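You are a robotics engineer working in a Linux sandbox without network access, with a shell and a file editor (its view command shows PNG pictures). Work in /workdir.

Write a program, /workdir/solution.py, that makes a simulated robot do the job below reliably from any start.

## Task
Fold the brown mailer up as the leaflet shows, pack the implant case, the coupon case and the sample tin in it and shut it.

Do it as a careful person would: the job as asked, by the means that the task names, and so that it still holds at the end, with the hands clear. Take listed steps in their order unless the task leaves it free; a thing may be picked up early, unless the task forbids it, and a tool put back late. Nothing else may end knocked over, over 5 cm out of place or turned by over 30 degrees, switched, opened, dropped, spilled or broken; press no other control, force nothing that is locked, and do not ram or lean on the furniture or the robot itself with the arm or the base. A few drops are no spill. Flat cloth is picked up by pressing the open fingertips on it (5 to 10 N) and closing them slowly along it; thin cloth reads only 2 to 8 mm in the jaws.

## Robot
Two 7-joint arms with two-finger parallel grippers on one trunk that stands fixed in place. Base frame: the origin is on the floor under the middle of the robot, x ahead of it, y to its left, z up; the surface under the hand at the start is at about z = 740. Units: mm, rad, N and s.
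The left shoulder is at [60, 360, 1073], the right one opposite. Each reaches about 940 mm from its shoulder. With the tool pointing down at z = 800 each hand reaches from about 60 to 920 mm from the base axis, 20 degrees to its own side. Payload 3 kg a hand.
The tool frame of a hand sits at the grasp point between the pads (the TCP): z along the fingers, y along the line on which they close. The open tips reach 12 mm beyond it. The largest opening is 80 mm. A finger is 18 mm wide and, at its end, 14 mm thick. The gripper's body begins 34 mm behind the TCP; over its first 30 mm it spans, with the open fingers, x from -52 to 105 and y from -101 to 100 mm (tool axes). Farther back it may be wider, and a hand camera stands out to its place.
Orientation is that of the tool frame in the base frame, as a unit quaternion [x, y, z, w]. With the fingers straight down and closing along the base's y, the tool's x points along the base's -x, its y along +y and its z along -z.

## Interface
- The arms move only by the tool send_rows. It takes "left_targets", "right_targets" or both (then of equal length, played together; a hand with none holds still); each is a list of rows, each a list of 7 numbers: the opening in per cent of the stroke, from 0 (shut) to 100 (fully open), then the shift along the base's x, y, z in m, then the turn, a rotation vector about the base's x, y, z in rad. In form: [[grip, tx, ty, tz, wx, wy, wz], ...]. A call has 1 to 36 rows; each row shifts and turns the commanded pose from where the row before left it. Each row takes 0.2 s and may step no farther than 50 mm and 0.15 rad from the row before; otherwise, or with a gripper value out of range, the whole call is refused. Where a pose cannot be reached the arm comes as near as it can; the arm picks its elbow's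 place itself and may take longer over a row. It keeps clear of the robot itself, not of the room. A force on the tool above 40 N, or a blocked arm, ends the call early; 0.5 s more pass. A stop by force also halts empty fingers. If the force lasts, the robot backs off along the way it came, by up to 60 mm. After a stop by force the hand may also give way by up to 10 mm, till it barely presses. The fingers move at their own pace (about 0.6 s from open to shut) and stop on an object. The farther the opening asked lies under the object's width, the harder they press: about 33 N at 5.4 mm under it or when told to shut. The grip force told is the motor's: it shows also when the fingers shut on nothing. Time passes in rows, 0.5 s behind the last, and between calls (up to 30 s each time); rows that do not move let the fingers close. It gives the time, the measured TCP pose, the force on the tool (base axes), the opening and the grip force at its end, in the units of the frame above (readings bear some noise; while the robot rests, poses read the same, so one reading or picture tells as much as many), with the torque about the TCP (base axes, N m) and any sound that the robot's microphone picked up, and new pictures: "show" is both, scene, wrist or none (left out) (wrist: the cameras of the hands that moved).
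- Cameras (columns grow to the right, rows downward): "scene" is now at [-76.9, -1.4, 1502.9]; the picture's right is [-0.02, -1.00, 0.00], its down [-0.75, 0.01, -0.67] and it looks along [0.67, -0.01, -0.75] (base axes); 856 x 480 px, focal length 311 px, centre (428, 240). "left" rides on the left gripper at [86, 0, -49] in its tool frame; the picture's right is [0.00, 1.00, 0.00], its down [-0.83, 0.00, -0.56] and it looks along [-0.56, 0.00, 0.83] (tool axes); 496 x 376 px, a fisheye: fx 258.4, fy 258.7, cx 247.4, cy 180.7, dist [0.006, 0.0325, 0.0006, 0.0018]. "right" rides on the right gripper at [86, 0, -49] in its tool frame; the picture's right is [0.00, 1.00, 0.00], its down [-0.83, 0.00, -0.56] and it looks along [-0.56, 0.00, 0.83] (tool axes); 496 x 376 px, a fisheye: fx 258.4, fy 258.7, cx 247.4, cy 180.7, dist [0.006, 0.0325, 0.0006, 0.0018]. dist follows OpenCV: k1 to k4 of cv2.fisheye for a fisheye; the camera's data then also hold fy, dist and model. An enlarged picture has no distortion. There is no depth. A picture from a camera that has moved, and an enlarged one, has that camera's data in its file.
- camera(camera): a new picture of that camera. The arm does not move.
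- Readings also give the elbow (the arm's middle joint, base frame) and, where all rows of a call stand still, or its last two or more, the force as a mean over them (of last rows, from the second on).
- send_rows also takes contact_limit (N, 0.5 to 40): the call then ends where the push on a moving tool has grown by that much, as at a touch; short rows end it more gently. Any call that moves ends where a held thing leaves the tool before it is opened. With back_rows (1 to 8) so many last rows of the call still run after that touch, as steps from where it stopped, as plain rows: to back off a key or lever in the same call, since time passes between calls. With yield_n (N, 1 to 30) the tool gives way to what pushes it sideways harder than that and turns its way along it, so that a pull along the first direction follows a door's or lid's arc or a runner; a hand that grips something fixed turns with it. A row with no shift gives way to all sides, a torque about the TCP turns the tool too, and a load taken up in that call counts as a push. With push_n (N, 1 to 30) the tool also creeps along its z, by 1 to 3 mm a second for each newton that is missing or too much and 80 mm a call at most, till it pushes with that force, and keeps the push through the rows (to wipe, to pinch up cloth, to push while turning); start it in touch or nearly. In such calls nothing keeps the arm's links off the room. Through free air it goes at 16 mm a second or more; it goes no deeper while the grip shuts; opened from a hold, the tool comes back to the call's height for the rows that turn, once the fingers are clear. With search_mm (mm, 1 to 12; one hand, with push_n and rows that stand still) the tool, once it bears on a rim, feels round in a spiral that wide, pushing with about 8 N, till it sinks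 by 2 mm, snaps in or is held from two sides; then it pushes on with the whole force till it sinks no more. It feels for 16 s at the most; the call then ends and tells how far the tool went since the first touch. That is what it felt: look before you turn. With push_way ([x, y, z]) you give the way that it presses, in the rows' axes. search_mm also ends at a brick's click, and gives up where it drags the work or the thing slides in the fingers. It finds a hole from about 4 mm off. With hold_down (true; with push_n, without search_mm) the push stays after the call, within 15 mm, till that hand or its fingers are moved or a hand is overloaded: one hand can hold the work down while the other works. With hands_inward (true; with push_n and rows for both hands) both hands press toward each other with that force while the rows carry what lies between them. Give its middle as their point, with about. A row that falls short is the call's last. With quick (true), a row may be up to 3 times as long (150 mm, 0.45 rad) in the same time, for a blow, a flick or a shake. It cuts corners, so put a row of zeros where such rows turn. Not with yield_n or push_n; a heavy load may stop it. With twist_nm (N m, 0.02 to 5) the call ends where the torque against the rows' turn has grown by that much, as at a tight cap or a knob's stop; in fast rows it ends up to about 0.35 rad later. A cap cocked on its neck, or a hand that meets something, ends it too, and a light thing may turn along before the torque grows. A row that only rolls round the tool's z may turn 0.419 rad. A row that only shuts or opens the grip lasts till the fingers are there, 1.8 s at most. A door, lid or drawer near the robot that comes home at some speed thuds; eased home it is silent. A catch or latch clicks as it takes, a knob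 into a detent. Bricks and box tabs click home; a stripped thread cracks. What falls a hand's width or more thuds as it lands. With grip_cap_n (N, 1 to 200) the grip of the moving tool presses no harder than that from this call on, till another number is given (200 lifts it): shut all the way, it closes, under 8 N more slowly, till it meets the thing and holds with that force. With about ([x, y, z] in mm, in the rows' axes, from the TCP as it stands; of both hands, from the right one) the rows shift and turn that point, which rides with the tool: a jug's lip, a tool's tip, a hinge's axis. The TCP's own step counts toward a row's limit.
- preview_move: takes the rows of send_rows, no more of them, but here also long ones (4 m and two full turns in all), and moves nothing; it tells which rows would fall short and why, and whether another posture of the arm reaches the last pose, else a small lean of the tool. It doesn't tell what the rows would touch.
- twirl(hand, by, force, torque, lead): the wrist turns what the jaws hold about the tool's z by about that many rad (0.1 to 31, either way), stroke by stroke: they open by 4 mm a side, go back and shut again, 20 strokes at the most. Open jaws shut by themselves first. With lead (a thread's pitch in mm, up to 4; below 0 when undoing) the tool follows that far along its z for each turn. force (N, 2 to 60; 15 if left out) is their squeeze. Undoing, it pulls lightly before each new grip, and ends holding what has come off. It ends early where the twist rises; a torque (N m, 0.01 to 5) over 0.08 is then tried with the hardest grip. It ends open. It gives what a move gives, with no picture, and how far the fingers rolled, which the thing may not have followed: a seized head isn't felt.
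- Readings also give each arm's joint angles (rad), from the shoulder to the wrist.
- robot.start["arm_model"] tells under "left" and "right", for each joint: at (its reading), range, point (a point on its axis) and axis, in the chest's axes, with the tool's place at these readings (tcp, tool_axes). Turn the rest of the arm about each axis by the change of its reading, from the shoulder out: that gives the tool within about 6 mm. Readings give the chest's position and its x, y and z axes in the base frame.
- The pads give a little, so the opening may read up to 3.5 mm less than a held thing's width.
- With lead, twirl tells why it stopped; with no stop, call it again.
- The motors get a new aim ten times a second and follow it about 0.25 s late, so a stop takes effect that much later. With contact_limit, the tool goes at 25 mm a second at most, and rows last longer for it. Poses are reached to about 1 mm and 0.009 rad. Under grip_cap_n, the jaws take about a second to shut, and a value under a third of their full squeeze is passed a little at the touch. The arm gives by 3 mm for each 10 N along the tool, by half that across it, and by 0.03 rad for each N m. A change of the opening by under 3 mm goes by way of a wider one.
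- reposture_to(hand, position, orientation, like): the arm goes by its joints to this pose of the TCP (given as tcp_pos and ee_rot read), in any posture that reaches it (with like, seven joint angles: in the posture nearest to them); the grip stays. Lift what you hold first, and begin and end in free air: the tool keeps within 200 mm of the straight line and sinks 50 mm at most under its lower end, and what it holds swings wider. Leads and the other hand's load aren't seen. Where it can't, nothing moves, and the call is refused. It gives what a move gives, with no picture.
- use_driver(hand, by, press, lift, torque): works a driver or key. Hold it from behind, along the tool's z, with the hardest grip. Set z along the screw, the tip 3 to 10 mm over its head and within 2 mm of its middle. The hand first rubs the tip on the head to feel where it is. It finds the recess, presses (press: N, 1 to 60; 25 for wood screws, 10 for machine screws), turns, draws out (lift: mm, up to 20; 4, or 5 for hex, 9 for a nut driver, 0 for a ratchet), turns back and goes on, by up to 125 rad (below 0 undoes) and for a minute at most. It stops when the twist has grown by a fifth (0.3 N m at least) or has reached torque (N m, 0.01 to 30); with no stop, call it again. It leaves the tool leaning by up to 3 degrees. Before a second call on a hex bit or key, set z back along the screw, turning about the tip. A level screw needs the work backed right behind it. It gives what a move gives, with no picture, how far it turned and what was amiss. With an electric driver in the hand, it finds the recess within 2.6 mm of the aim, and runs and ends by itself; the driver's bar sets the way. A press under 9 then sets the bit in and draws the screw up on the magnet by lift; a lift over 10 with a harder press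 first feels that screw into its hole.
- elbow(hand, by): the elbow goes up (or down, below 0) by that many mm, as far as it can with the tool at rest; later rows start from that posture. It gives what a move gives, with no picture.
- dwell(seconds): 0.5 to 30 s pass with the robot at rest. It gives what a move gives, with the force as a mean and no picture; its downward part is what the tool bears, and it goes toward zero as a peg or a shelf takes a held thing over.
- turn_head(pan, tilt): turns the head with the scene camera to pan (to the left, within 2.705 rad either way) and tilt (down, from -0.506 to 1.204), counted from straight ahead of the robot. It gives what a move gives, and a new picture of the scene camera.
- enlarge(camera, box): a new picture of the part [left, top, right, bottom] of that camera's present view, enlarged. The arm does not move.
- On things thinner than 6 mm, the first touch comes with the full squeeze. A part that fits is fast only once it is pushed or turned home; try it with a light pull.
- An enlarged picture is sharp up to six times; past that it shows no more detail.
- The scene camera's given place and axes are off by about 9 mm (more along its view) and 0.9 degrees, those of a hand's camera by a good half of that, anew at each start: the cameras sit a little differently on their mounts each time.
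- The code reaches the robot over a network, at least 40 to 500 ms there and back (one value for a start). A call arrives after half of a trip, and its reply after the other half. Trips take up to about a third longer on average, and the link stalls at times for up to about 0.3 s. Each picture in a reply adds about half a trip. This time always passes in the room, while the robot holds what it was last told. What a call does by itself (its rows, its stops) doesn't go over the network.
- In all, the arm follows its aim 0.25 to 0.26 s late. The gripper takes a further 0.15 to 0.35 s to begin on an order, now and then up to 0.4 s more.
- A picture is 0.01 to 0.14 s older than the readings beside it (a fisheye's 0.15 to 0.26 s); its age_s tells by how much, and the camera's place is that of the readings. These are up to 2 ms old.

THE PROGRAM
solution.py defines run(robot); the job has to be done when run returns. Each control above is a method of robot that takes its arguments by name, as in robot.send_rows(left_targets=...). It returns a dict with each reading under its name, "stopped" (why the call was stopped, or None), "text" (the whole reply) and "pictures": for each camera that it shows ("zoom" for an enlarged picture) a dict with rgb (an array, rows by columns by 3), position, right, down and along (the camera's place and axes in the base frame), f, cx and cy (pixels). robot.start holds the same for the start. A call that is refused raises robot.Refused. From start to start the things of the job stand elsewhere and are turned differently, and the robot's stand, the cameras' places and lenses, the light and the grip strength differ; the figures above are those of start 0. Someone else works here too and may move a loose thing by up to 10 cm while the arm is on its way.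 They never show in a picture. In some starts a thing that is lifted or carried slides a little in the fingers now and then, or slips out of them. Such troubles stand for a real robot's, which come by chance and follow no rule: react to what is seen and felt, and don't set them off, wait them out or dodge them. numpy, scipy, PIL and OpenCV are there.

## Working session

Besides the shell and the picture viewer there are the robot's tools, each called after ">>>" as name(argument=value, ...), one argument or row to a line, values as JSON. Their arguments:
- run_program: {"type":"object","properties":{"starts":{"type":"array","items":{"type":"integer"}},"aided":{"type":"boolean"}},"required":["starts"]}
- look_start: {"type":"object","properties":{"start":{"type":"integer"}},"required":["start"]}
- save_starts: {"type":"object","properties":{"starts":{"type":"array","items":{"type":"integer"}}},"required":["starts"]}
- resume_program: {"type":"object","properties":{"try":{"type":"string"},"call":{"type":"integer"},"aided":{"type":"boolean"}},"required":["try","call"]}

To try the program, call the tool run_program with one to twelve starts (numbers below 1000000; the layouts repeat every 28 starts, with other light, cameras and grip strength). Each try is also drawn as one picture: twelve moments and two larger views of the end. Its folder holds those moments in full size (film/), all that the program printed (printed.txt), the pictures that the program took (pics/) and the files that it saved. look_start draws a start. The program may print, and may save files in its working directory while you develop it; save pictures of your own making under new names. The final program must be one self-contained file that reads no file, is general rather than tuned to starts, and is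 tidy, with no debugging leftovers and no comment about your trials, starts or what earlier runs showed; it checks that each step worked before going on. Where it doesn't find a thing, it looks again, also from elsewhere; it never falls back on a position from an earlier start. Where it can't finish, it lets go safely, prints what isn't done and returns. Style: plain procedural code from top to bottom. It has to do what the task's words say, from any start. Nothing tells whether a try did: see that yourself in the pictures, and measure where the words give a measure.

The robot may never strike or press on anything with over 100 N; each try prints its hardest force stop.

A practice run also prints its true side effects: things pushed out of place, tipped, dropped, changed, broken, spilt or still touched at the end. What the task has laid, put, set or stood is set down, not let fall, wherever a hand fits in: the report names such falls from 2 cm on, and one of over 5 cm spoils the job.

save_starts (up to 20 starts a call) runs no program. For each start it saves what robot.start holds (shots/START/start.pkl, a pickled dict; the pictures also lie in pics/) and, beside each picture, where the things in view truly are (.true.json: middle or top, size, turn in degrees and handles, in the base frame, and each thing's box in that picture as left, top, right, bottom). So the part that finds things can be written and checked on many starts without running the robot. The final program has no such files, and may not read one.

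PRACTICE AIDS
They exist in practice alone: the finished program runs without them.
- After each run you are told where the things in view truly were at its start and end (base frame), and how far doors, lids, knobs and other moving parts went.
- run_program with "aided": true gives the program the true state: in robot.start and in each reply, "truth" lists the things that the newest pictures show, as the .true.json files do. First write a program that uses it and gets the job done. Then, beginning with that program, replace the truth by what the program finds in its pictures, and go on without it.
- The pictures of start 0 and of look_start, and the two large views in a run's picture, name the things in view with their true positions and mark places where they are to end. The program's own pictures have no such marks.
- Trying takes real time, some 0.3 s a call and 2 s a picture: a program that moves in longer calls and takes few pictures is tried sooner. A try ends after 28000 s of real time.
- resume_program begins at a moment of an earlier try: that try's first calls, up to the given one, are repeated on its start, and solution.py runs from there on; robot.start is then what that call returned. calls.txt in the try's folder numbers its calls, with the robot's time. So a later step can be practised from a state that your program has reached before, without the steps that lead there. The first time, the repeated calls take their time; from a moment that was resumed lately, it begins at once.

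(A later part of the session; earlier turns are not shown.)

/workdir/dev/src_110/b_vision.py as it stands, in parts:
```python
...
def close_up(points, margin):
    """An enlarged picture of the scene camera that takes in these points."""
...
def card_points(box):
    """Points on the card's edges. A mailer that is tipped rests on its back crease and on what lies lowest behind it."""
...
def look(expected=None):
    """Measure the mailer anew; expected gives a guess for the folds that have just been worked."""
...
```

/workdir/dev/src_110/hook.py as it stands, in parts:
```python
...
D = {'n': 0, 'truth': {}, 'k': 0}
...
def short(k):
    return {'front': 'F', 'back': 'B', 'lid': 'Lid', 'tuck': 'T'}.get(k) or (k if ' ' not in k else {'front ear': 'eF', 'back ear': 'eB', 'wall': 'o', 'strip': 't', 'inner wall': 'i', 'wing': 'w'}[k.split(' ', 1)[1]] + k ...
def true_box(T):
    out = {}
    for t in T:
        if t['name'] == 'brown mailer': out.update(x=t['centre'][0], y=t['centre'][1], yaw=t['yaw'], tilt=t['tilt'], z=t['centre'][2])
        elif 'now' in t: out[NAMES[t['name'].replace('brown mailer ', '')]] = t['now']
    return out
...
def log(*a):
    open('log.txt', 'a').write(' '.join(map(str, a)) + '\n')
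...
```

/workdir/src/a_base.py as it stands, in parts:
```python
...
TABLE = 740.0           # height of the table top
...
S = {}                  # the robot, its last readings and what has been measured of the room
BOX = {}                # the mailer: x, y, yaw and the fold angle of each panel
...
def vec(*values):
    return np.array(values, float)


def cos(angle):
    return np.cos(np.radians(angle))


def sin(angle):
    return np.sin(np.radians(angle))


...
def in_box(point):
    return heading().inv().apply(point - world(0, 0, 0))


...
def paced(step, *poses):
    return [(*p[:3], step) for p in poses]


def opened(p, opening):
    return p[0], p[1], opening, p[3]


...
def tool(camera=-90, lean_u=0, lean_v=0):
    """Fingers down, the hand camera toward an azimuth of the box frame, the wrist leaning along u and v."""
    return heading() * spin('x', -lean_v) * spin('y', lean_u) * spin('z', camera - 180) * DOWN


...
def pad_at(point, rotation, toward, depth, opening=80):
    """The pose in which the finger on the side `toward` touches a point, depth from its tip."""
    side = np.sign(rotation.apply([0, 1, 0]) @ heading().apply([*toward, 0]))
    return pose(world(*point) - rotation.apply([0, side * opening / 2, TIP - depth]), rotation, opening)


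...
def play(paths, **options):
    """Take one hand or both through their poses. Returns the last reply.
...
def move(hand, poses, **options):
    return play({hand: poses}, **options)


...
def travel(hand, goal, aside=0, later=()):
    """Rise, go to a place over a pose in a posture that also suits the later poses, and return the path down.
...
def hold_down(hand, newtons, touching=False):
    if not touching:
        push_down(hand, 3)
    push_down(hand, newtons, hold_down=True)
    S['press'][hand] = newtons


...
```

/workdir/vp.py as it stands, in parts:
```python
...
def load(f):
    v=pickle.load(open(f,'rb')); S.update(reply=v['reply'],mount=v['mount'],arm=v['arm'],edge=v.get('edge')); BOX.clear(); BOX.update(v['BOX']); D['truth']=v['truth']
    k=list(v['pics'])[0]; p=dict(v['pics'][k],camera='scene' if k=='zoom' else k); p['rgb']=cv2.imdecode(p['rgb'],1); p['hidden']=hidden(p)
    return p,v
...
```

```bash
cd /workdir; for d in runs/111_* runs/113_* runs/110_* runs/109_*; do printf "%s e%s " $(basename $d) "$(sed -n '/^== step 3/,/^== step 4/p' $d/log.txt | grep share | sed -e 's/.* at //' -e 's/ .* err u[^ ]*//' -e 's/yaw[^ ]*//' | tr -d ' ' | tr '\n' '|')"; sed -n '/^== step 3/,/^== step 4/p' $d/log.txt | grep -E 'start_back_wall' | grep -v repost | sed -n '2,4p' | sed -e 's/.*|l/|l/' -e 's/  */ /g' -e 's/\[ /[/g' -e 's/w[0-9.]*//g' -e 's/\[-2[0-9.]* /[/g' | awk '{ if (NR==1) print $0; else if (NR==2) print $0; }' | tr '\n' ' '; echo; done | cut -c1-210
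```

```text
111_start84 e471v0.6|473v1.2B=21/21| |l [250.3 21.6] F[-0.3 -0. 0. ]  |r [-58.5 10.3] F[1.5 -1.3 3.3]  |l [234.6 20.4] F[-0.6 -0.8 0.5]  |r [-58.4 10.1] F[-0.2 -2.3 2.5]  
111_start85 e323v1.3|323v0.9B=20/20| |l [251. 20.5] F[-0.9 0.4 0. ]  |r [-59.4 10.6] F[0.6 -1.7 3.3]  |l [232.8 21.1] F[-0.3 0.4 -0.4]  |r [-59.1 10.3] F[1. -1.6 2.1]  
111_start86 e373v0.0|373v-0.2B=20/19| |l [252.1 18.7] F[-0.6 1. -0.1]  |r [-58.3 10.5] F[-0.6 -1.2 3.4]  |l [234.2 20.3] F[-0.6 0.8 1.4]  |r [-58.3 10.3] F[0.2 -2.3 2. ]  
111_start87 e421v-0.3|421v-0.0B=20/19| |l [251.6 19.9] F[0.1 -0.7 -0.4]  |r [-58.5 10.8] F[0.4 0.9 2.5]  |l [235.1 21.3] F[0.1 0.3 -0.4]  |r [-58.7 10.6] F[0.5 0.9 1.9]  
111_start88 e321v0.4|321v0.1B=19/19| |l [252.6 19.6] F[0. 0.3 0.3]  |r [-58.4 9.4] F[0.5 -2.2 3. ]  |l [233.3 19.9] F[0. 0.3 0.9]  |r [-58.2 9.3] F[0.2 -3.5 2.9]  
111_start89 e371v-0.4|371v-0.5B=19/18| |l [249.9 21.9] F[-0.3 -0.3 1. ]  |r [-58.6 10.5] F[0.1 -2.4 3.2]  |l [234.5 21.1] F[-0.4 0.3 0.1]  |r [-58.2 10.3] F[0. -2. 1.8]  
111_start90 e371v1.0|371v1.0B=20/19| |l [250.5 20.5] F[0. 0.3 0.3]  |r [-58.6 9.6] F[-0.2 -2.8 3.1]  |l [234.8 21.2] F[-0.7 -0.4 0.2]  |r [-58.5 9.5] F[0.4 -2.5 1.8]  
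111_start91 e423v0.9|423v0.8B=20/19| |l [250.3 21.6] F[0.6 -0.6 0.5]  |r [-58.9 10.9] F[1.2 0.7 4.3]  |l [234.2 21. ] F[-0.3 -0. 0.7]  |r [-59. 10.5] F[0.7 1.3 2.5]  
111_start92 e373v-0.8|368v-1.1B=11/12| |l [251.5 19.8] F[0.4 0.2 -0.2]  |r [-58.5 10.2] F[-0.2 -0.9 3.2]  |l [235.4 21.1] F[-0.2 3. -0.5]  |r [-58.8 9.7] F[0.3 -3.6 2. ]  
111_start93 e321v0.4|321v-0.3B=20/19| |l [250.5 19.8] F[-0.4 0.8 0.8]  |r [-59.3 10. ] F[1.4 -1.6 4.1]  |l [234.2 20.1] F[-0.7 1.3 0.5]  |r [-59. 9.7] F[0.1 -2. 2.3]  
111_start94 e 
111_start95 e424v0.3|423v-0.2B=20/19| |l [250.1 19.6] F[0.6 -0.2 0.6]  |r [-58.8 11. ] F[1. -1.4 2. ]  |l [233.8 19.8] F[-0.6 -0.4 0.1]  |r [-58.7 10.8] F[0.5 -1.4 1.7]  
113_start122 e320v-0.9|314v-0.5B=5/6| |l [250.8 19.8] F[0.2 -0.2 0.6]  |r [-58.8 9.2] F[0.4 -0.2 3.5]  |l [235.6 20.8] F[-0.3 3.2 0.8]  |r [-59.6 9. ] F[0.4 -2.7 1.9]  
113_start88 e 
113_start93 e321v0.1|320v0.1B=19/18| |l [250.4 19.9] F[-0.7 -0.5 -0.1]  |r [-58.4 9.6] F[1.6 0.8 3.8]  |l [234.1 20.8] F[0.8 0.1 0.5]  |r [-58.5 9.4] F[-0.8 0.7 3. ]  
113_start94 e320v0.2|319v0.4B=19/18| |l [250.8 20.7] F[-0.1 -0.7 0.4]  |r [-58.2 10.2] F[0.9 1. 2.9]  |l [234.5 20.2] F[0.5 -0.2 0.2]  |r [-58.2 10. ] F[-0.4 0.3 1.8]  
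113_start96 e371v-0.2|371v-0.2B=20/19| |l [251.4 20.8] F[0.1 0.3 -0.4]  |r [-59. 10.2] F[-1.5 -2.4 1.9]  |l [233.7 21.1] F[0.3 -0.2 -0.5]  |r [-58.5 10. ] F[0.7 -1.4 0.9]  
113_start97 e421v0.7|422v-0.1B=20/19| |l [250.2 20. ] F[0.3 0. 0.9]  |r [-58.4 10.7] F[-1.4 -2.3 3.3]  |l [234.6 20.8] F[-0.2 0.9 -0.6]  |r [-58.4 10.4] F[0. -1.5 2.3]  
110_start40 e371v0.7|372v0.4B=20/19| |l [251.8 19.9] F[0.2 0.2 0.7]  |r [-59.3 10.3] F[-0.7 -0.1 4.1]  |l [234.7 18.8] F[0.2 -0.3 -0.6]  |r [-59.5 10. ] F[0.7 1.5 2.2]  
110_start56 e472v0.2|471v-0.2B=19/19| |l [252.6 19.2] F[0.6 0.3 -0.2]  |r [-58. 10.7] F[0.9 -0.2 3.8]  |l [234.1 20.2] F[0.3 1.3 0.5]  |r [-58. 10.2] F[-0.1 0.5 2.8]  
110_start58 e371v0.6|372v0.2B=20/19| |l [251. 20.9] F[-0.6 0.2 0.4]  |r [-58.8 10.1] F[-0.5 -0.9 3. ]  |l [234.6 20.8] F[0.6 0.1 0. ]  |r [-58.6 10. ] F[0.3 -2.8 1.5]  
110_start61 e370v0.4|370v0.4B=20/19| |l [248.5 20.2] F[-1.6 -0.2 0.6]  |r [-59.1 9.8] F[-1.1 4.1]  |l [234.2 20.8] F[0.4 -0.2 0.8]  |r [-59.1 9.3] F[-0.2 -0.3 3.1]  
110_start62 e372v0.9|371v0.5B=19/19| |l [252.2 19.5] F[0.4 -0. 1.3]  |r [-59.4 10.4] F[0.9 -1.5 3.5]  |l [234.4 20.1] F[-0.6 -0.2 -0.3]  |r [-59. 10.3] F[0.9 -3.4 2. ]  
110_start64 e372v0.6|373v-0.3B=20/20| |l [251.3 20. ] F[0.1 -0.1 0. ]  |r [-59.4 9.9] F[-0.1 -2. 4. ]  |l [233.9 20.5] F[-0.3 -0.3 -0.6]  |r [-59.3 9.7] F[-0.4 -3.1 2.6]  
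110_start65 e320v0.3|321v0.3B=19/19| |l [251.5 20.1] F[0.3 -0.3 1.1]  |r [-59. 10.3] F[0.7 -3.1 3. ]  |l [233.3 20.1] F[0.4 0. 0.2]  |r [-58.6 10.2] F[0.5 -2.6 1.2]  
110_start68 e371v0.8|371v0.5B=20/19| |l [249.7 19.1] F[0.3 0.6 0.9]  |r [-59. 9.9] F[0.6 -2.1 3.2]  |l [234.6 19.7] F[0.6 -0.6 -0.7]  |r [-58.9 9.8] F[-0.8 -1.9 3.1]  
109_start28 e474v1.0|474v1.0B=20/21| |l [251.8 20. ] F[0. -0.4 0.4]  |r [-58.7 10.9] F[2. -2. 2.9]  |l [234.7 20.5] F[-0.5 0.6 0.3]  |r [-58.6 10.6] F[1. -2.4 3.3]  
109_start30 e375v-0.6oL=5/0eFR=4/0|375v-0.5B=20/19oL=5/0eFR=4/0| |l [249.3 21. ] F[0.5 -1.7 0.2]  |r [-59.4 11.1] F[0.9 -0.8 3.2]  |l [234.7 20.7] F[-0.6 0.3 0. ]  |r [-59.4 10.9] F[0.5 -2.3 1.8]  
109_start34 e374v-0.6|374v-1.1B=20/20| |l [249.6 21.5] F[-0.9 0.2 0.9]  |r [-58.6 11.4] F[0.1 -3.1 2.9]  |l [234.4 21.5] F[-0.7 0.7 -1.1]  |r [-58.1 11.3] F[0.4 -1.7 3.4]  
109_start35 e423v2.0|423v1.7B=21/19| |l [249.3 20.3] F[-0.5 0.1 -0.5]  |r [-58.3 11.2] F[0.8 0.3 3.3]  |l [232.9 19.8] F[0.2 0.4 -0.1]  |r [-58.3 10.8] F[0.5 0.2 2.5]  
109_start40 e 
109_start41 e421v0.5|422v0.3B=22/21| |l [250.3 18.1] F[0.4 -0.1 0.6]  |r [-59.2 9.7] F[0.4 -2.2 3.8]  |l [234.9 21. ] F[-0.4 -0.7 -0.3]  |r [-58.7 10.1] F[-0.8 -2.9 2. ]  
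109_start57 e324v0.4|323v0.9B=19/18| |l [251.7 22.7] F[0.1 -0.3 -0.3]  |r [-58. 11.3] F[0.4 -1.2 2. ]  |l [234.4 19.8] F[0.5 -0.5 -0.7]  |r [-57.9 11.2] F[-0.3 -2.9 2.5]  
109_start59 e425v-0.6|424v-0.8B=19/18| |l [250.6 19.7] F[-0.5 -0. 0.9]  |r [-58.6 11.4] F[1. -0.8 4.4]  |l [234.4 20.4] F[1.2 -0.5 -0.1]  |r [-58.5 11.2] F[-0.4 -1. 2.4]  
109_start60 e321v1.1|321v0.7B=20/19| |l [249.4 18.6] F[0.1 -1. 1.1]  |r [-58.5 9.9] F[2.5 -0.4 2.7]  |l [234.4 20.3] F[0.7 -0.7 0.1]  |r [-58.2 10. ] F[0.9 -1.7 2.2]  
109_start65 e319v-0.1|321v0.3B=19/19| |l [251.5 19.7] F[0.3 -0.3 1.1]  |r [-59.2 9.5] F[0.3 -1.8 2.4]  |l [233.6 19.8] F[-0.7 -0.6 0.2]  |r [-59. 9.4] F[0. -1.8 2.5]  
109_start66 e319v0.6|320v0.9B=20/19| |l [249.1 20.6] F[0.6 -0.4 0.6]  |r [-59.3 10.1] F[-0.1 -3.3 3.4]  |l [233.8 20. ] F[0. 0.4 0.6]  |r [-58.9 9.9] F[-0.9 -2.7 1.5]  
109_start67 e422v1.0|421v0.6B=20/19| |l [251. 18.9] F[0.3 -0.3 -0.3]  |r [-58.8 10.8] F[0.8 0.3 2.9]  |l [234.2 20.5] F[-0. -0.3 -0.7]  |r [-59. 10.4] F[-0.3 1.3 2.4]  
```

```bash
cd /workdir; python3 - <<'EOF'
import glob,pickle
for d in sorted(glob.glob('runs/11[013]_*'))+sorted(glob.glob('runs/109_*')):
    try: s=pickle.load(open(d+'/state_03.pkl','rb'))
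    except Exception as e: continue
    print(d[5:], 'edge %.1f x %.1f'%(s['S']['edge'],s['BOX']['x']), end=' | ')
EOF
sed -n '/^== step 3/,/^== step 6/p' runs/111_start92/log.txt | grep -v -e enlarg -e rest: -e rise: -e let_go | cut -c1-170 | head -14
```

```text
110_start40 edge 295.0 x 371.4 | 110_start56 edge 395.2 x 471.8 | 110_start58 edge 295.8 x 371.4 | 110_start61 edge 294.6 x 369.6 | 110_start62 edge 295.8 x 372.0 | 110_start64 edge 295.6 x 372.4 | 110_start65 edge 244.0 x 319.7 | 110_start68 edge 295.6 x 371.2 | 111_start84 edge 394.3 x 471.4 | 111_start85 edge 245.0 x 322.7 | 111_start86 edge 295.4 x 373.0 | 111_start87 edge 345.8 x 421.2 | 111_start88 edge 245.3 x 320.6 | 111_start89 edge 295.5 x 371.3 | 111_start90 edge 294.0 x 371.0 | 111_start91 edge 344.6 x 423.0 | 111_start92 edge 297.1 x 373.0 | 111_start93 edge 246.0 x 320.8 | 111_start95 edge 345.0 x 423.7 | 113_start122 edge 245.3 x 319.9 | 113_start93 edge 246.2 x 320.7 | 113_start94 edge 244.9 x 319.9 | 113_start96 edge 296.3 x 371.3 | 113_start97 edge 345.4 x 421.3 | 109_start28 edge 395.5 x 474.0 | 109_start30 edge 295.5 x 374.6 | 109_start34 edge 296.1 x 373.5 | 109_start35 edge 344.2 x 423.0 | 109_start41 edge 345.1 x 420.6 | 109_start57 edge 245.2 x 323.6 | 109_start59 edge 346.0 x 424.6 | 109_start60 edge 245.1 x 320.9 | 109_start65 edge 244.2 x 319.0 | 109_start66 edge 244.8 x 319.5 | 109_start67 edge 345.5 x 422.0 | == step 3 start the back crease call 73 real 91
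     share 0.86/412 at 373 -1 -90 err u0.2 v-0.8 yaw0.1  
#75 t=129 start_back_wall:1161 repost |l [-24.7 250.7 228. ] F[ 0.  -0.2  1.6] w0.0 |r [399.3  57.7 248. ] F[-0.2 -0.2  0.2] w0.0
#76 t=134 start_back_wall:1161 repost |l [-24.8 251.  227.9] F[-0.4  0.1  0.1] w0.0 |r [-24.9 -59.2 228.1] F[-0.2 -0.  -0.4] w0.0
#77 t=138 start_back_wall:1161  |l [-25.  251.7  20.2] F[1.2 0.8 0.5] w79.4 |r [-25.6 -59.7  24.4] F[-0.5  0.1 -0.1] w80.0
#78 t=139 start_back_wall:1162  |l [-25.3 251.5  19.8] F[ 0.4  0.2 -0.2] w79.4 |r [-25.4 -58.5  10.2] F[-0.2 -0.9  3.2] w80.0
#79 t=141 start_back_wall:1163  |l [-25.  235.4  21.1] F[-0.2  3.  -0.5] w79.9 |r [-25.4 -58.8   9.7] F[ 0.3 -3.6  2. ] w80.0
#80 t=143 start_back_wall:1164  |l [-24.4 234.   20. ] F[ 0.8  1.  -0.8] w79.8 |r [-25.3 -57.    4.2] F[ 0.3 -0.7  0. ] w79.9
#81 t=145 start_back_wall:1165  |l [-24.4 233.9  20.2] F[ 0.3  0.6 -0.6] w79.8 |r [-25.7 -56.8   2.9] F[ 3.  -1.5 18.8] w79.3
#82 t=149 start_back_wall:1173  |l [-23.9 107.1 185.2] F[-0.9  0.9  0.1] w80.0 |r [-25.7 -56.8   2.9] F[ 3.5 -1.8 19.8] w79.3
#83 t=152 start_back_wall:1175  |l [-24.6 216.9 194.3] F[-0.6 -0.3  1.5] w79.8 |r [-25.7 -56.7   2.9] F[ 3.1 -2.4 19.3] w79.3
     share 0.90/276 at 368 -1 -90 err u0.0 v-1.1 yaw0.1  B=11/12
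== step 4 fold the front wall call 86 real 113
#90 t=166 pin_flap:1188 repost |l [-400.8   61.   248.2] F[ 0.4 -0.1 -0.4] w79.8 |r [154.2   0.6 229.1] F[-0.3 -1.2 -0.5] w80.0
```

```bash
cd /workdir; cat > solution.py <<'EOF'
import numpy as np
def run(robot):
    s=robot.start
    print(s['right_tcp_pos'],s['left_tcp_pos'])
    for cam in ('scene','left'):
        r=robot.camera(camera=cam)
        for t in r['truth']:
            if 'mailer' in t['name']: print(t['name'][13:],t.get('centre'),t.get('now'),t.get('tilt'),end=' | ')
        print()
EOF
```

```text
(no output)
```

>>> resume_program(
  try="113_start122",
  call=77,
  aided=true,
)

```text
start 122: the program ran to its end; ended at 135 s after 2 calls; force stops 0; side effects: lab box front is still touched; lab box lid is still touched; picture: runs/114_start122/film.png
truly, at the start (base frame, mm): brown mailer middle [368.0, -82.0, 741.0], turned -82.0 degrees; implant case middle [515.0, 245.0, 749.0], turned 65.0 degrees; brown mailer inside top [372.0, -82.0, 743.0], turned -82.0 degrees; coupon case middle [310.0, -315.0, 748.0], turned 10.0 degrees; sample tin middle [475.0, -467.0, 749.0], turned -140.0 degrees; brown mailer left lid wing middle [523.0, 47.0, 741.0], turned to 0.0 degrees (shut 90.0, open 0.0); brown mailer left back ear middle [437.0, 41.0, 741.0], turned to 0.0 degrees (shut 90.0, open 0.0); brown mailer right inner wall middle [395.0, -283.0, 741.0], turned to -0.0 degrees (shut 90.0, open 0.0); brown mailer lid middle [537.0, -60.0, 741.0], turned to -0.0 degrees (shut 90.0, open 0.0); brown mailer right wall top middle [390.0, -247.0, 741.0], turned to -0.0 degrees (shut 90.0, open 0.0); brown mailer back wall middle [454.0, -71.0, 741.0], turned to -0.0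 degrees (shut 90.0, open 0.0); brown mailer tuck flap middle [617.0, -49.0, 741.0], turned to -0.0 degrees (shut 90.0, open 0.0); brown mailer right outer wall middle [385.0, -209.0, 741.0], turned to -0.0 degrees (shut 90.0, open 0.0); brown mailer left outer wall middle [352.0, 45.0, 741.0], turned to -0.0 degrees (shut 90.0, open 0.0); brown mailer right back ear middle [467.0, -183.0, 741.0], turned to 0.0 degrees (shut 90.0, open 0.0); brown mailer left wall top middle [347.0, 82.0, 741.0], turned to -0.0 degrees (shut 90.0, open 0.0)
truly, at the end (base frame, mm): brown mailer middle [320.0, -10.0, 752.0], turned -90.0 degrees; implant case middle [506.0, 359.0, 749.0], turned 0.0 degrees; brown mailer inside top [323.0, -10.0, 754.0], turned -90.0 degrees; coupon case middle [507.0, -345.0, 748.0], turned -1.0 degrees; sample tin middle [475.0, -467.0, 749.0], turned -140.0 degrees; brown mailer tuck flap middle [570.0, -9.0, 769.0], turned to 0.0 degrees (shut 90.0, open 0.0); brown mailer front wall middle [235.0, -10.0, 739.0], turned to -6.6 degrees (shut 90.0, open 0.0); brown mailer lid middle [490.0, -9.0, 765.0], turned to -0.9 degrees (shut 90.0, open 0.0); brown mailer left front ear middle [236.0, 103.0, 739.0], turned to 0.0 degrees (shut 90.0, open 0.0); brown mailer left lid wing middle [489.0, 98.0, 765.0], turned to 0.0 degrees (shut 90.0, open 0.0); brown mailer left outer wall middle [319.0, 118.0, 752.0], turned to -0.0 degrees (shut 90.0, open 0.0); brown mailer right front ear middle [236.0, -123.0, 740.0], turned to 1.1 degrees (shut 90.0, open 0.0); brown mailer back wall middle [405.0, -10.0, 760.0], turned to -2.6 degrees (shut 90.0, open 0.0); brown mailer left wall top middle [319.0, 156.0, 752.0], turned to -0.1 degrees (shut 90.0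, open 0.0); brown mailer right lid wing middle [489.0, -117.0, 765.0], turned to 0.3 degrees (shut 90.0, open 0.0); brown mailer right outer wall middle [320.0, -138.0, 752.0], turned to 0.3 degrees (shut 90.0, open 0.0)
truly, parts that move: brown mailer left lid wing turns from 90 (shut) to 0 (open) degrees: 0 at the start, 0 to 0 on the way, 0 at the end; brown mailer left back ear turns from 90 (shut) to 0 (open) degrees: 0 at the start, 0 to 0.7 on the way, 0.7 at the end; brown mailer right inner wall turns from 90 (shut) to 0 (open) degrees: -0 at the start, -0 to 0.1 on the way, 0.1 at the end; brown mailer lid turns from 90 (shut) to 0 (open) degrees: -0 at the start, -0.9 to -0 on the way, -0.9 at the end; brown mailer right wall top turns from 90 (shut) to 0 (open) degrees: -0 at the start, -0 to 0.1 on the way, 0.1 at the end; brown mailer back wall turns from 90 (shut) to 0 (open) degrees: -0 at the start, -2.6 to -0 on the way, -2.6 at the end; brown mailer tuck flap turns from 90 (shut) to 0 (open) degrees: -0 at the start, -0 to -0 on the way, 0 at the end; brown mailer right outer wall turns from 90 (shut) to 0 (open) degrees: -0 at the start, -0 to 0.5 on the way, 0.3 at the end
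[257.6, 14.5, 761.2] [573.6, 14.9, 771.8]
 [320.0, -10.0, 752.0] None 6 | inside None None None | tuck flap [570.0, -9.0, 769.0] 0.0 None | front wall [235.0, -10.0, 739.0] -6.6 None | lid [490.0, -9.0, 765.0] -0.9 None | left front ear [236.0, 103.0, 739.0] 0.0 None | left lid wing [489.0, 98.0, 765.0] 0.0 None | left outer wall [319.0, 118.0, 752.0] -0.0 None | right front ear [236.0, -123.0, 740.0] 1.1 None | back wall [405.0, -10.0, 760.0] -2.6 None | left wall top [319.0, 156.0, 752.0] -0.1 None | right lid wing [489.0, -117.0, 765.0] 0.3 None | right outer wall [320.0, -138.0, 752.0] 0.3 None | 
 [320.0, -10.0, 752.0] None 6 | inside None None None | tuck flap [570.0, -9.0, 769.0] 0.0 None | front wall [235.0, -10.0, 739.0] -6.6 None | lid [490.0, -9.0, 765.0] -0.9 None | left front ear [236.0, 103.0, 739.0] 0.0 None | left lid wing [489.0, 98.0, 765.0] 0.0 None | left outer wall [319.0, 118.0, 752.0] -0.0 None | right front ear [236.0, -123.0, 740.0] 1.1 None | back wall [405.0, -10.0, 760.0] -2.6 None | left wall top [319.0, 156.0, 752.0] -0.1 None | right lid wing [489.0, -117.0, 765.0] 0.3 None | right outer wall [320.0, -138.0, 752.0] 0.3 None |
```

```bash
cd /workdir; cat > dev/x50.py <<'EOF'
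def spy2(tag):
    close_up(card_points(BOX), 60); T = true_box(D['truth']); t=[t for t in D['truth'] if 'tuck' in t['name']]
    log('     SPY', tag, ' '.join('%s=%.1f' % (short(k), T[k]) for k in ('front','back','lid','tuck') if k in T), *([in_box(vec(T['x'], T['y'], T['z'])), 'tilt', T['tilt']] if 'x' in T else []), 'tuck', t and in_box(vec(*t[0]['centre'])))
def start_back_wall():
    look()
    u, brink = -25, in_box(vec(S['edge'], BOX['y'], TABLE))[1]
    lever = brink + 111

    def presser(lean, tilt, above=0):
        point = (u, brink - lever * cos(tilt), 3 + above - lever * sin(tilt))
        return opened(pad_at(point, tool(0, 0, -lean), (0, -1), 0, 108), 80)

    def lifter(point, lean, depth):
        return pad_at(point, tool(180, 0, lean), (0, 1), depth)

    play({'left': travel('left', lifter((u, 290, 10), 20, 0)), 'right': travel('right', presser(16, 0, 7))})
    move('right', [presser(16, tilt) for tilt in (-4, 0, 3, 6, 9, 12, 14)])
    spy2('tilted')
    for v in (280, 276, 273, 270, 267):
        move('left', paced(2.5, lifter((u, v, 10), 20, 0))); spy2(v)
    move('right', [presser(*step) for step in ((12, 13), (8, 10), (5, 7), (2, 3), (0, 0), (-1.5, -3))])
    spy2('down')
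    hold_down('right', 20, touching=True)
    spy2('held')
EOF
./mk resume 113_start122 3 stop=3 extra=dev/x50.py
```

```text
113_start122 call 72 start the back crease
```

>>> resume_program(
  try="113_start122",
  call=72,
  aided=true,
)

```text
start 122: the program ran to its end; ended at 163 s after 27 calls; force stops 0; side effects: none; picture: runs/115_start122/film.png
truly, at the start (base frame, mm): brown mailer middle [368.0, -82.0, 741.0], turned -82.0 degrees; implant case middle [515.0, 245.0, 749.0], turned 65.0 degrees; brown mailer inside top [372.0, -82.0, 743.0], turned -82.0 degrees; coupon case middle [310.0, -315.0, 748.0], turned 10.0 degrees; sample tin middle [475.0, -467.0, 749.0], turned -140.0 degrees; brown mailer left lid wing middle [523.0, 47.0, 741.0], turned to 0.0 degrees (shut 90.0, open 0.0); brown mailer left back ear middle [437.0, 41.0, 741.0], turned to 0.0 degrees (shut 90.0, open 0.0); brown mailer right inner wall middle [395.0, -283.0, 741.0], turned to -0.0 degrees (shut 90.0, open 0.0); brown mailer lid middle [537.0, -60.0, 741.0], turned to -0.0 degrees (shut 90.0, open 0.0); brown mailer right wall top middle [390.0, -247.0, 741.0], turned to -0.0 degrees (shut 90.0, open 0.0); brown mailer back wall middle [454.0, -71.0, 741.0], turned to -0.0 degrees (shut 90.0, open 0.0); brown mailer tuck flap middle [617.0, -49.0, 741.0], turned to -0.0 degrees (shut 90.0, open 0.0); brown mailer right outer wall middle [385.0, -209.0, 741.0], turned to -0.0 degrees (shut 90.0, open 0.0); brown mailer left outer wall middle [352.0, 45.0, 741.0], turned to -0.0 degrees (shut 90.0, open 0.0); brown mailer right back ear middle [467.0, -183.0, 741.0], turned to 0.0 degrees (shut 90.0, open 0.0); brown mailer left wall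 top middle [347.0, 82.0, 741.0], turned to -0.0 degrees (shut 90.0, open 0.0)
truly, at the end (base frame, mm): brown mailer middle [319.0, -10.0, 742.0], turned -90.0 degrees; implant case middle [506.0, 359.0, 749.0], turned 0.0 degrees; brown mailer inside top [323.0, -10.0, 743.0], turned -90.0 degrees; coupon case middle [507.0, -345.0, 748.0], turned -1.0 degrees; sample tin middle [475.0, -467.0, 749.0], turned -140.0 degrees; brown mailer right inner wall middle [320.0, -213.0, 742.0], turned to 0.1 degrees (shut 90.0, open 0.0); brown mailer left inner wall middle [319.0, 193.0, 742.0], turned to -0.1 degrees (shut 90.0, open 0.0); brown mailer right wall top middle [320.0, -176.0, 742.0], turned to 0.1 degrees (shut 90.0, open 0.0); brown mailer left wall top middle [319.0, 156.0, 742.0], turned to -0.1 degrees (shut 90.0, open 0.0); brown mailer right back ear middle [404.0, -122.0, 742.0], turned to 0.4 degrees (shut 90.0, open 0.0); brown mailer right outer wall middle [320.0, -138.0, 742.0], turned to 0.0 degrees (shut 90.0, open 0.0); brown mailer right lid wing middle [489.0, -117.0, 742.0], turned to 0.2 degrees (shut 90.0, open 0.0); brown mailer left back ear middle [403.0, 103.0, 742.0], turned to 0.6 degrees (shut 90.0, open 0.0); brown mailer left outer wall middle [319.0, 118.0, 742.0], turned to 0.1 degrees (shut 90.0, open 0.0); brown mailer left lid wing middle [489.0, 98.0, 742.0], turned to 0.0 degrees (shut 90.0, open 0.0); brown mailer right front ear middle [235.0, -123.0, 742.0], turned to 1.1 degrees (shut 90.0, open 0.0)
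truly, parts that move: brown mailer left lid wing turns from 90 (shut) to 0 (open) degrees: 0 at the start, 0 to 0 on the way, 0 at the end; brown mailer left back ear turns from 90 (shut) to 0 (open) degrees: 0 at the start, 0 to 0.7 on the way, 0.6 at the end; brown mailer right inner wall turns from 90 (shut) to 0 (open) degrees: -0 at the start, -0 to 0.1 on the way, 0.1 at the end; brown mailer lid turns from 90 (shut) to 0 (open) degrees: -0 at the start, -0.6 to 4.7 on the way, 4.7 at the end; brown mailer right wall top turns from 90 (shut) to 0 (open) degrees: -0 at the start, -0 to 0.1 on the way, 0.1 at the end; brown mailer back wall turns from 90 (shut) to 0 (open) degrees: -0 at the start, -2 to 6.2 on the way, 0.1 at the end; brown mailer tuck flap turns from 90 (shut) to 0 (open) degrees: -0 at the start, -0 to 1.1 on the way, 1.1 at the end; brown mailer right outer wall turns from 90 (shut) to 0 (open) degrees: -0 at the start, -0 to 0.5 on the way, 0 at the end
Not done: I could not fold the front wall (dev stop), nor do the steps after it.
```

```bash
cd /workdir; W=200 ./lg 115 3 4
```

```text
== step 3 start the back crease call 72 real 63
 share 0.85/418 at 321 -10 -90 err u0.7 v-0.6 yaw0.7 
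#76 start_back_wall:1831 |l [-24.3 253.4 23.5] F[-0.7 0.4 0. ] w79.6 |r [-22.6 -59.4 22.8] F[0. 0.8 0.3] w79.4
#77 start_back_wall:1832 |l [-24.4 253. 23.8] F[0.1 -0.2 0.7] w79.6 |r [-24.8 -59.1 9.5] F[1.4 0.4 2.9] w79.3
 SPY tilted F=-5.2 B=-1.8 Lid=-0.4 T=0 [-0.3 -2.6 13. ] tilt 8 tuck [0.1 247.4 39. ]
#79 start_back_wall:1835 |l [-24.4 242.5 24.5] F[0.2 -0.3 0.4] w79.6 |r [-24.8 -59.2 9.2] F[-0.2 1.6 1.7] w79.4
 SPY 280 F=-5.2 B=-2 Lid=-0.6 T=0 [-0.3 -2.6 14. ] tilt 8 tuck [0.1 247.4 40. ]
#81 start_back_wall:1835 |l [-24.5 238.1 24.3] F[0.7 -0.2 0.3] w79.6 |r [-24.8 -59.2 9.2] F[0.5 -0.5 2.2] w79.5
 SPY 276 F=-5.2 B=-2 Lid=-0.6 T=-0 [-0.3 -2.6 13. ] tilt 8 tuck [0.1 247.4 40. ]
#83 start_back_wall:1835 |l [-25.6 235.9 24. ] F[0.6 1.6 0.8] w79.6 |r [-24.8 -59.2 9.2] F[1. 0.2 2.1] w79.5
 SPY 273 F=-5.2 B=-2 Lid=-0.6 T=-0 [-0.3 -2.6 14. ] tilt 8 tuck [0.1 247.4 40. ]
#85 start_back_wall:1835 |l [-25.7 233.3 24.2] F[-0.7 0.2 0.2] w79.6 |r [-24.8 -59.2 9.2] F[-1.2 0.3 2.1] w79.5
 SPY 270 F=-5.2 B=-2 Lid=-0.6 T=-0 [-0.3 -2.6 13. ] tilt 8 tuck [0.1 247.4 40. ]
#87 start_back_wall:1835 |l [-24.3 229.2 23.4] F[-0.3 -0.3 -0.7] w79.6 |r [-24.8 -59.2 9.2] F[0.7 1.1 1.8] w79.5
 SPY 267 F=-5.2 B=-2 Lid=-0.6 T=-0 [-0.3 -2.6 13. ] tilt 8 tuck [0.1 247.4 40. ]
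#89 start_back_wall:1836 |l [-24.6 228.9 23.1] F[-0.5 0. -0.5] w79.6 |r [-25.1 -57.1 3.8] F[0.9 -0. 3. ] w79.7
 SPY down F=0.4 B=4.2 Lid=3.4 T=0.6 [-0.3 -1.6 1. ] tilt 0 tuck [0.1 248.4 24. ]
#91 start_back_wall:1838 |l [-24.5 228.7 23.3] F[-0.8 0.1 0. ] w79.9 |r [-25.5 -56.6 2.7] F[4.1 -2.7 21.5] w79.4
 SPY held F=-0.1 B=4.3 Lid=3.4 T=0.6 [-0.3 -1.6 1. ] tilt 0 tuck [0.1 248.4 24. ]
== step 4 fold the front wall call 92 real 81
```

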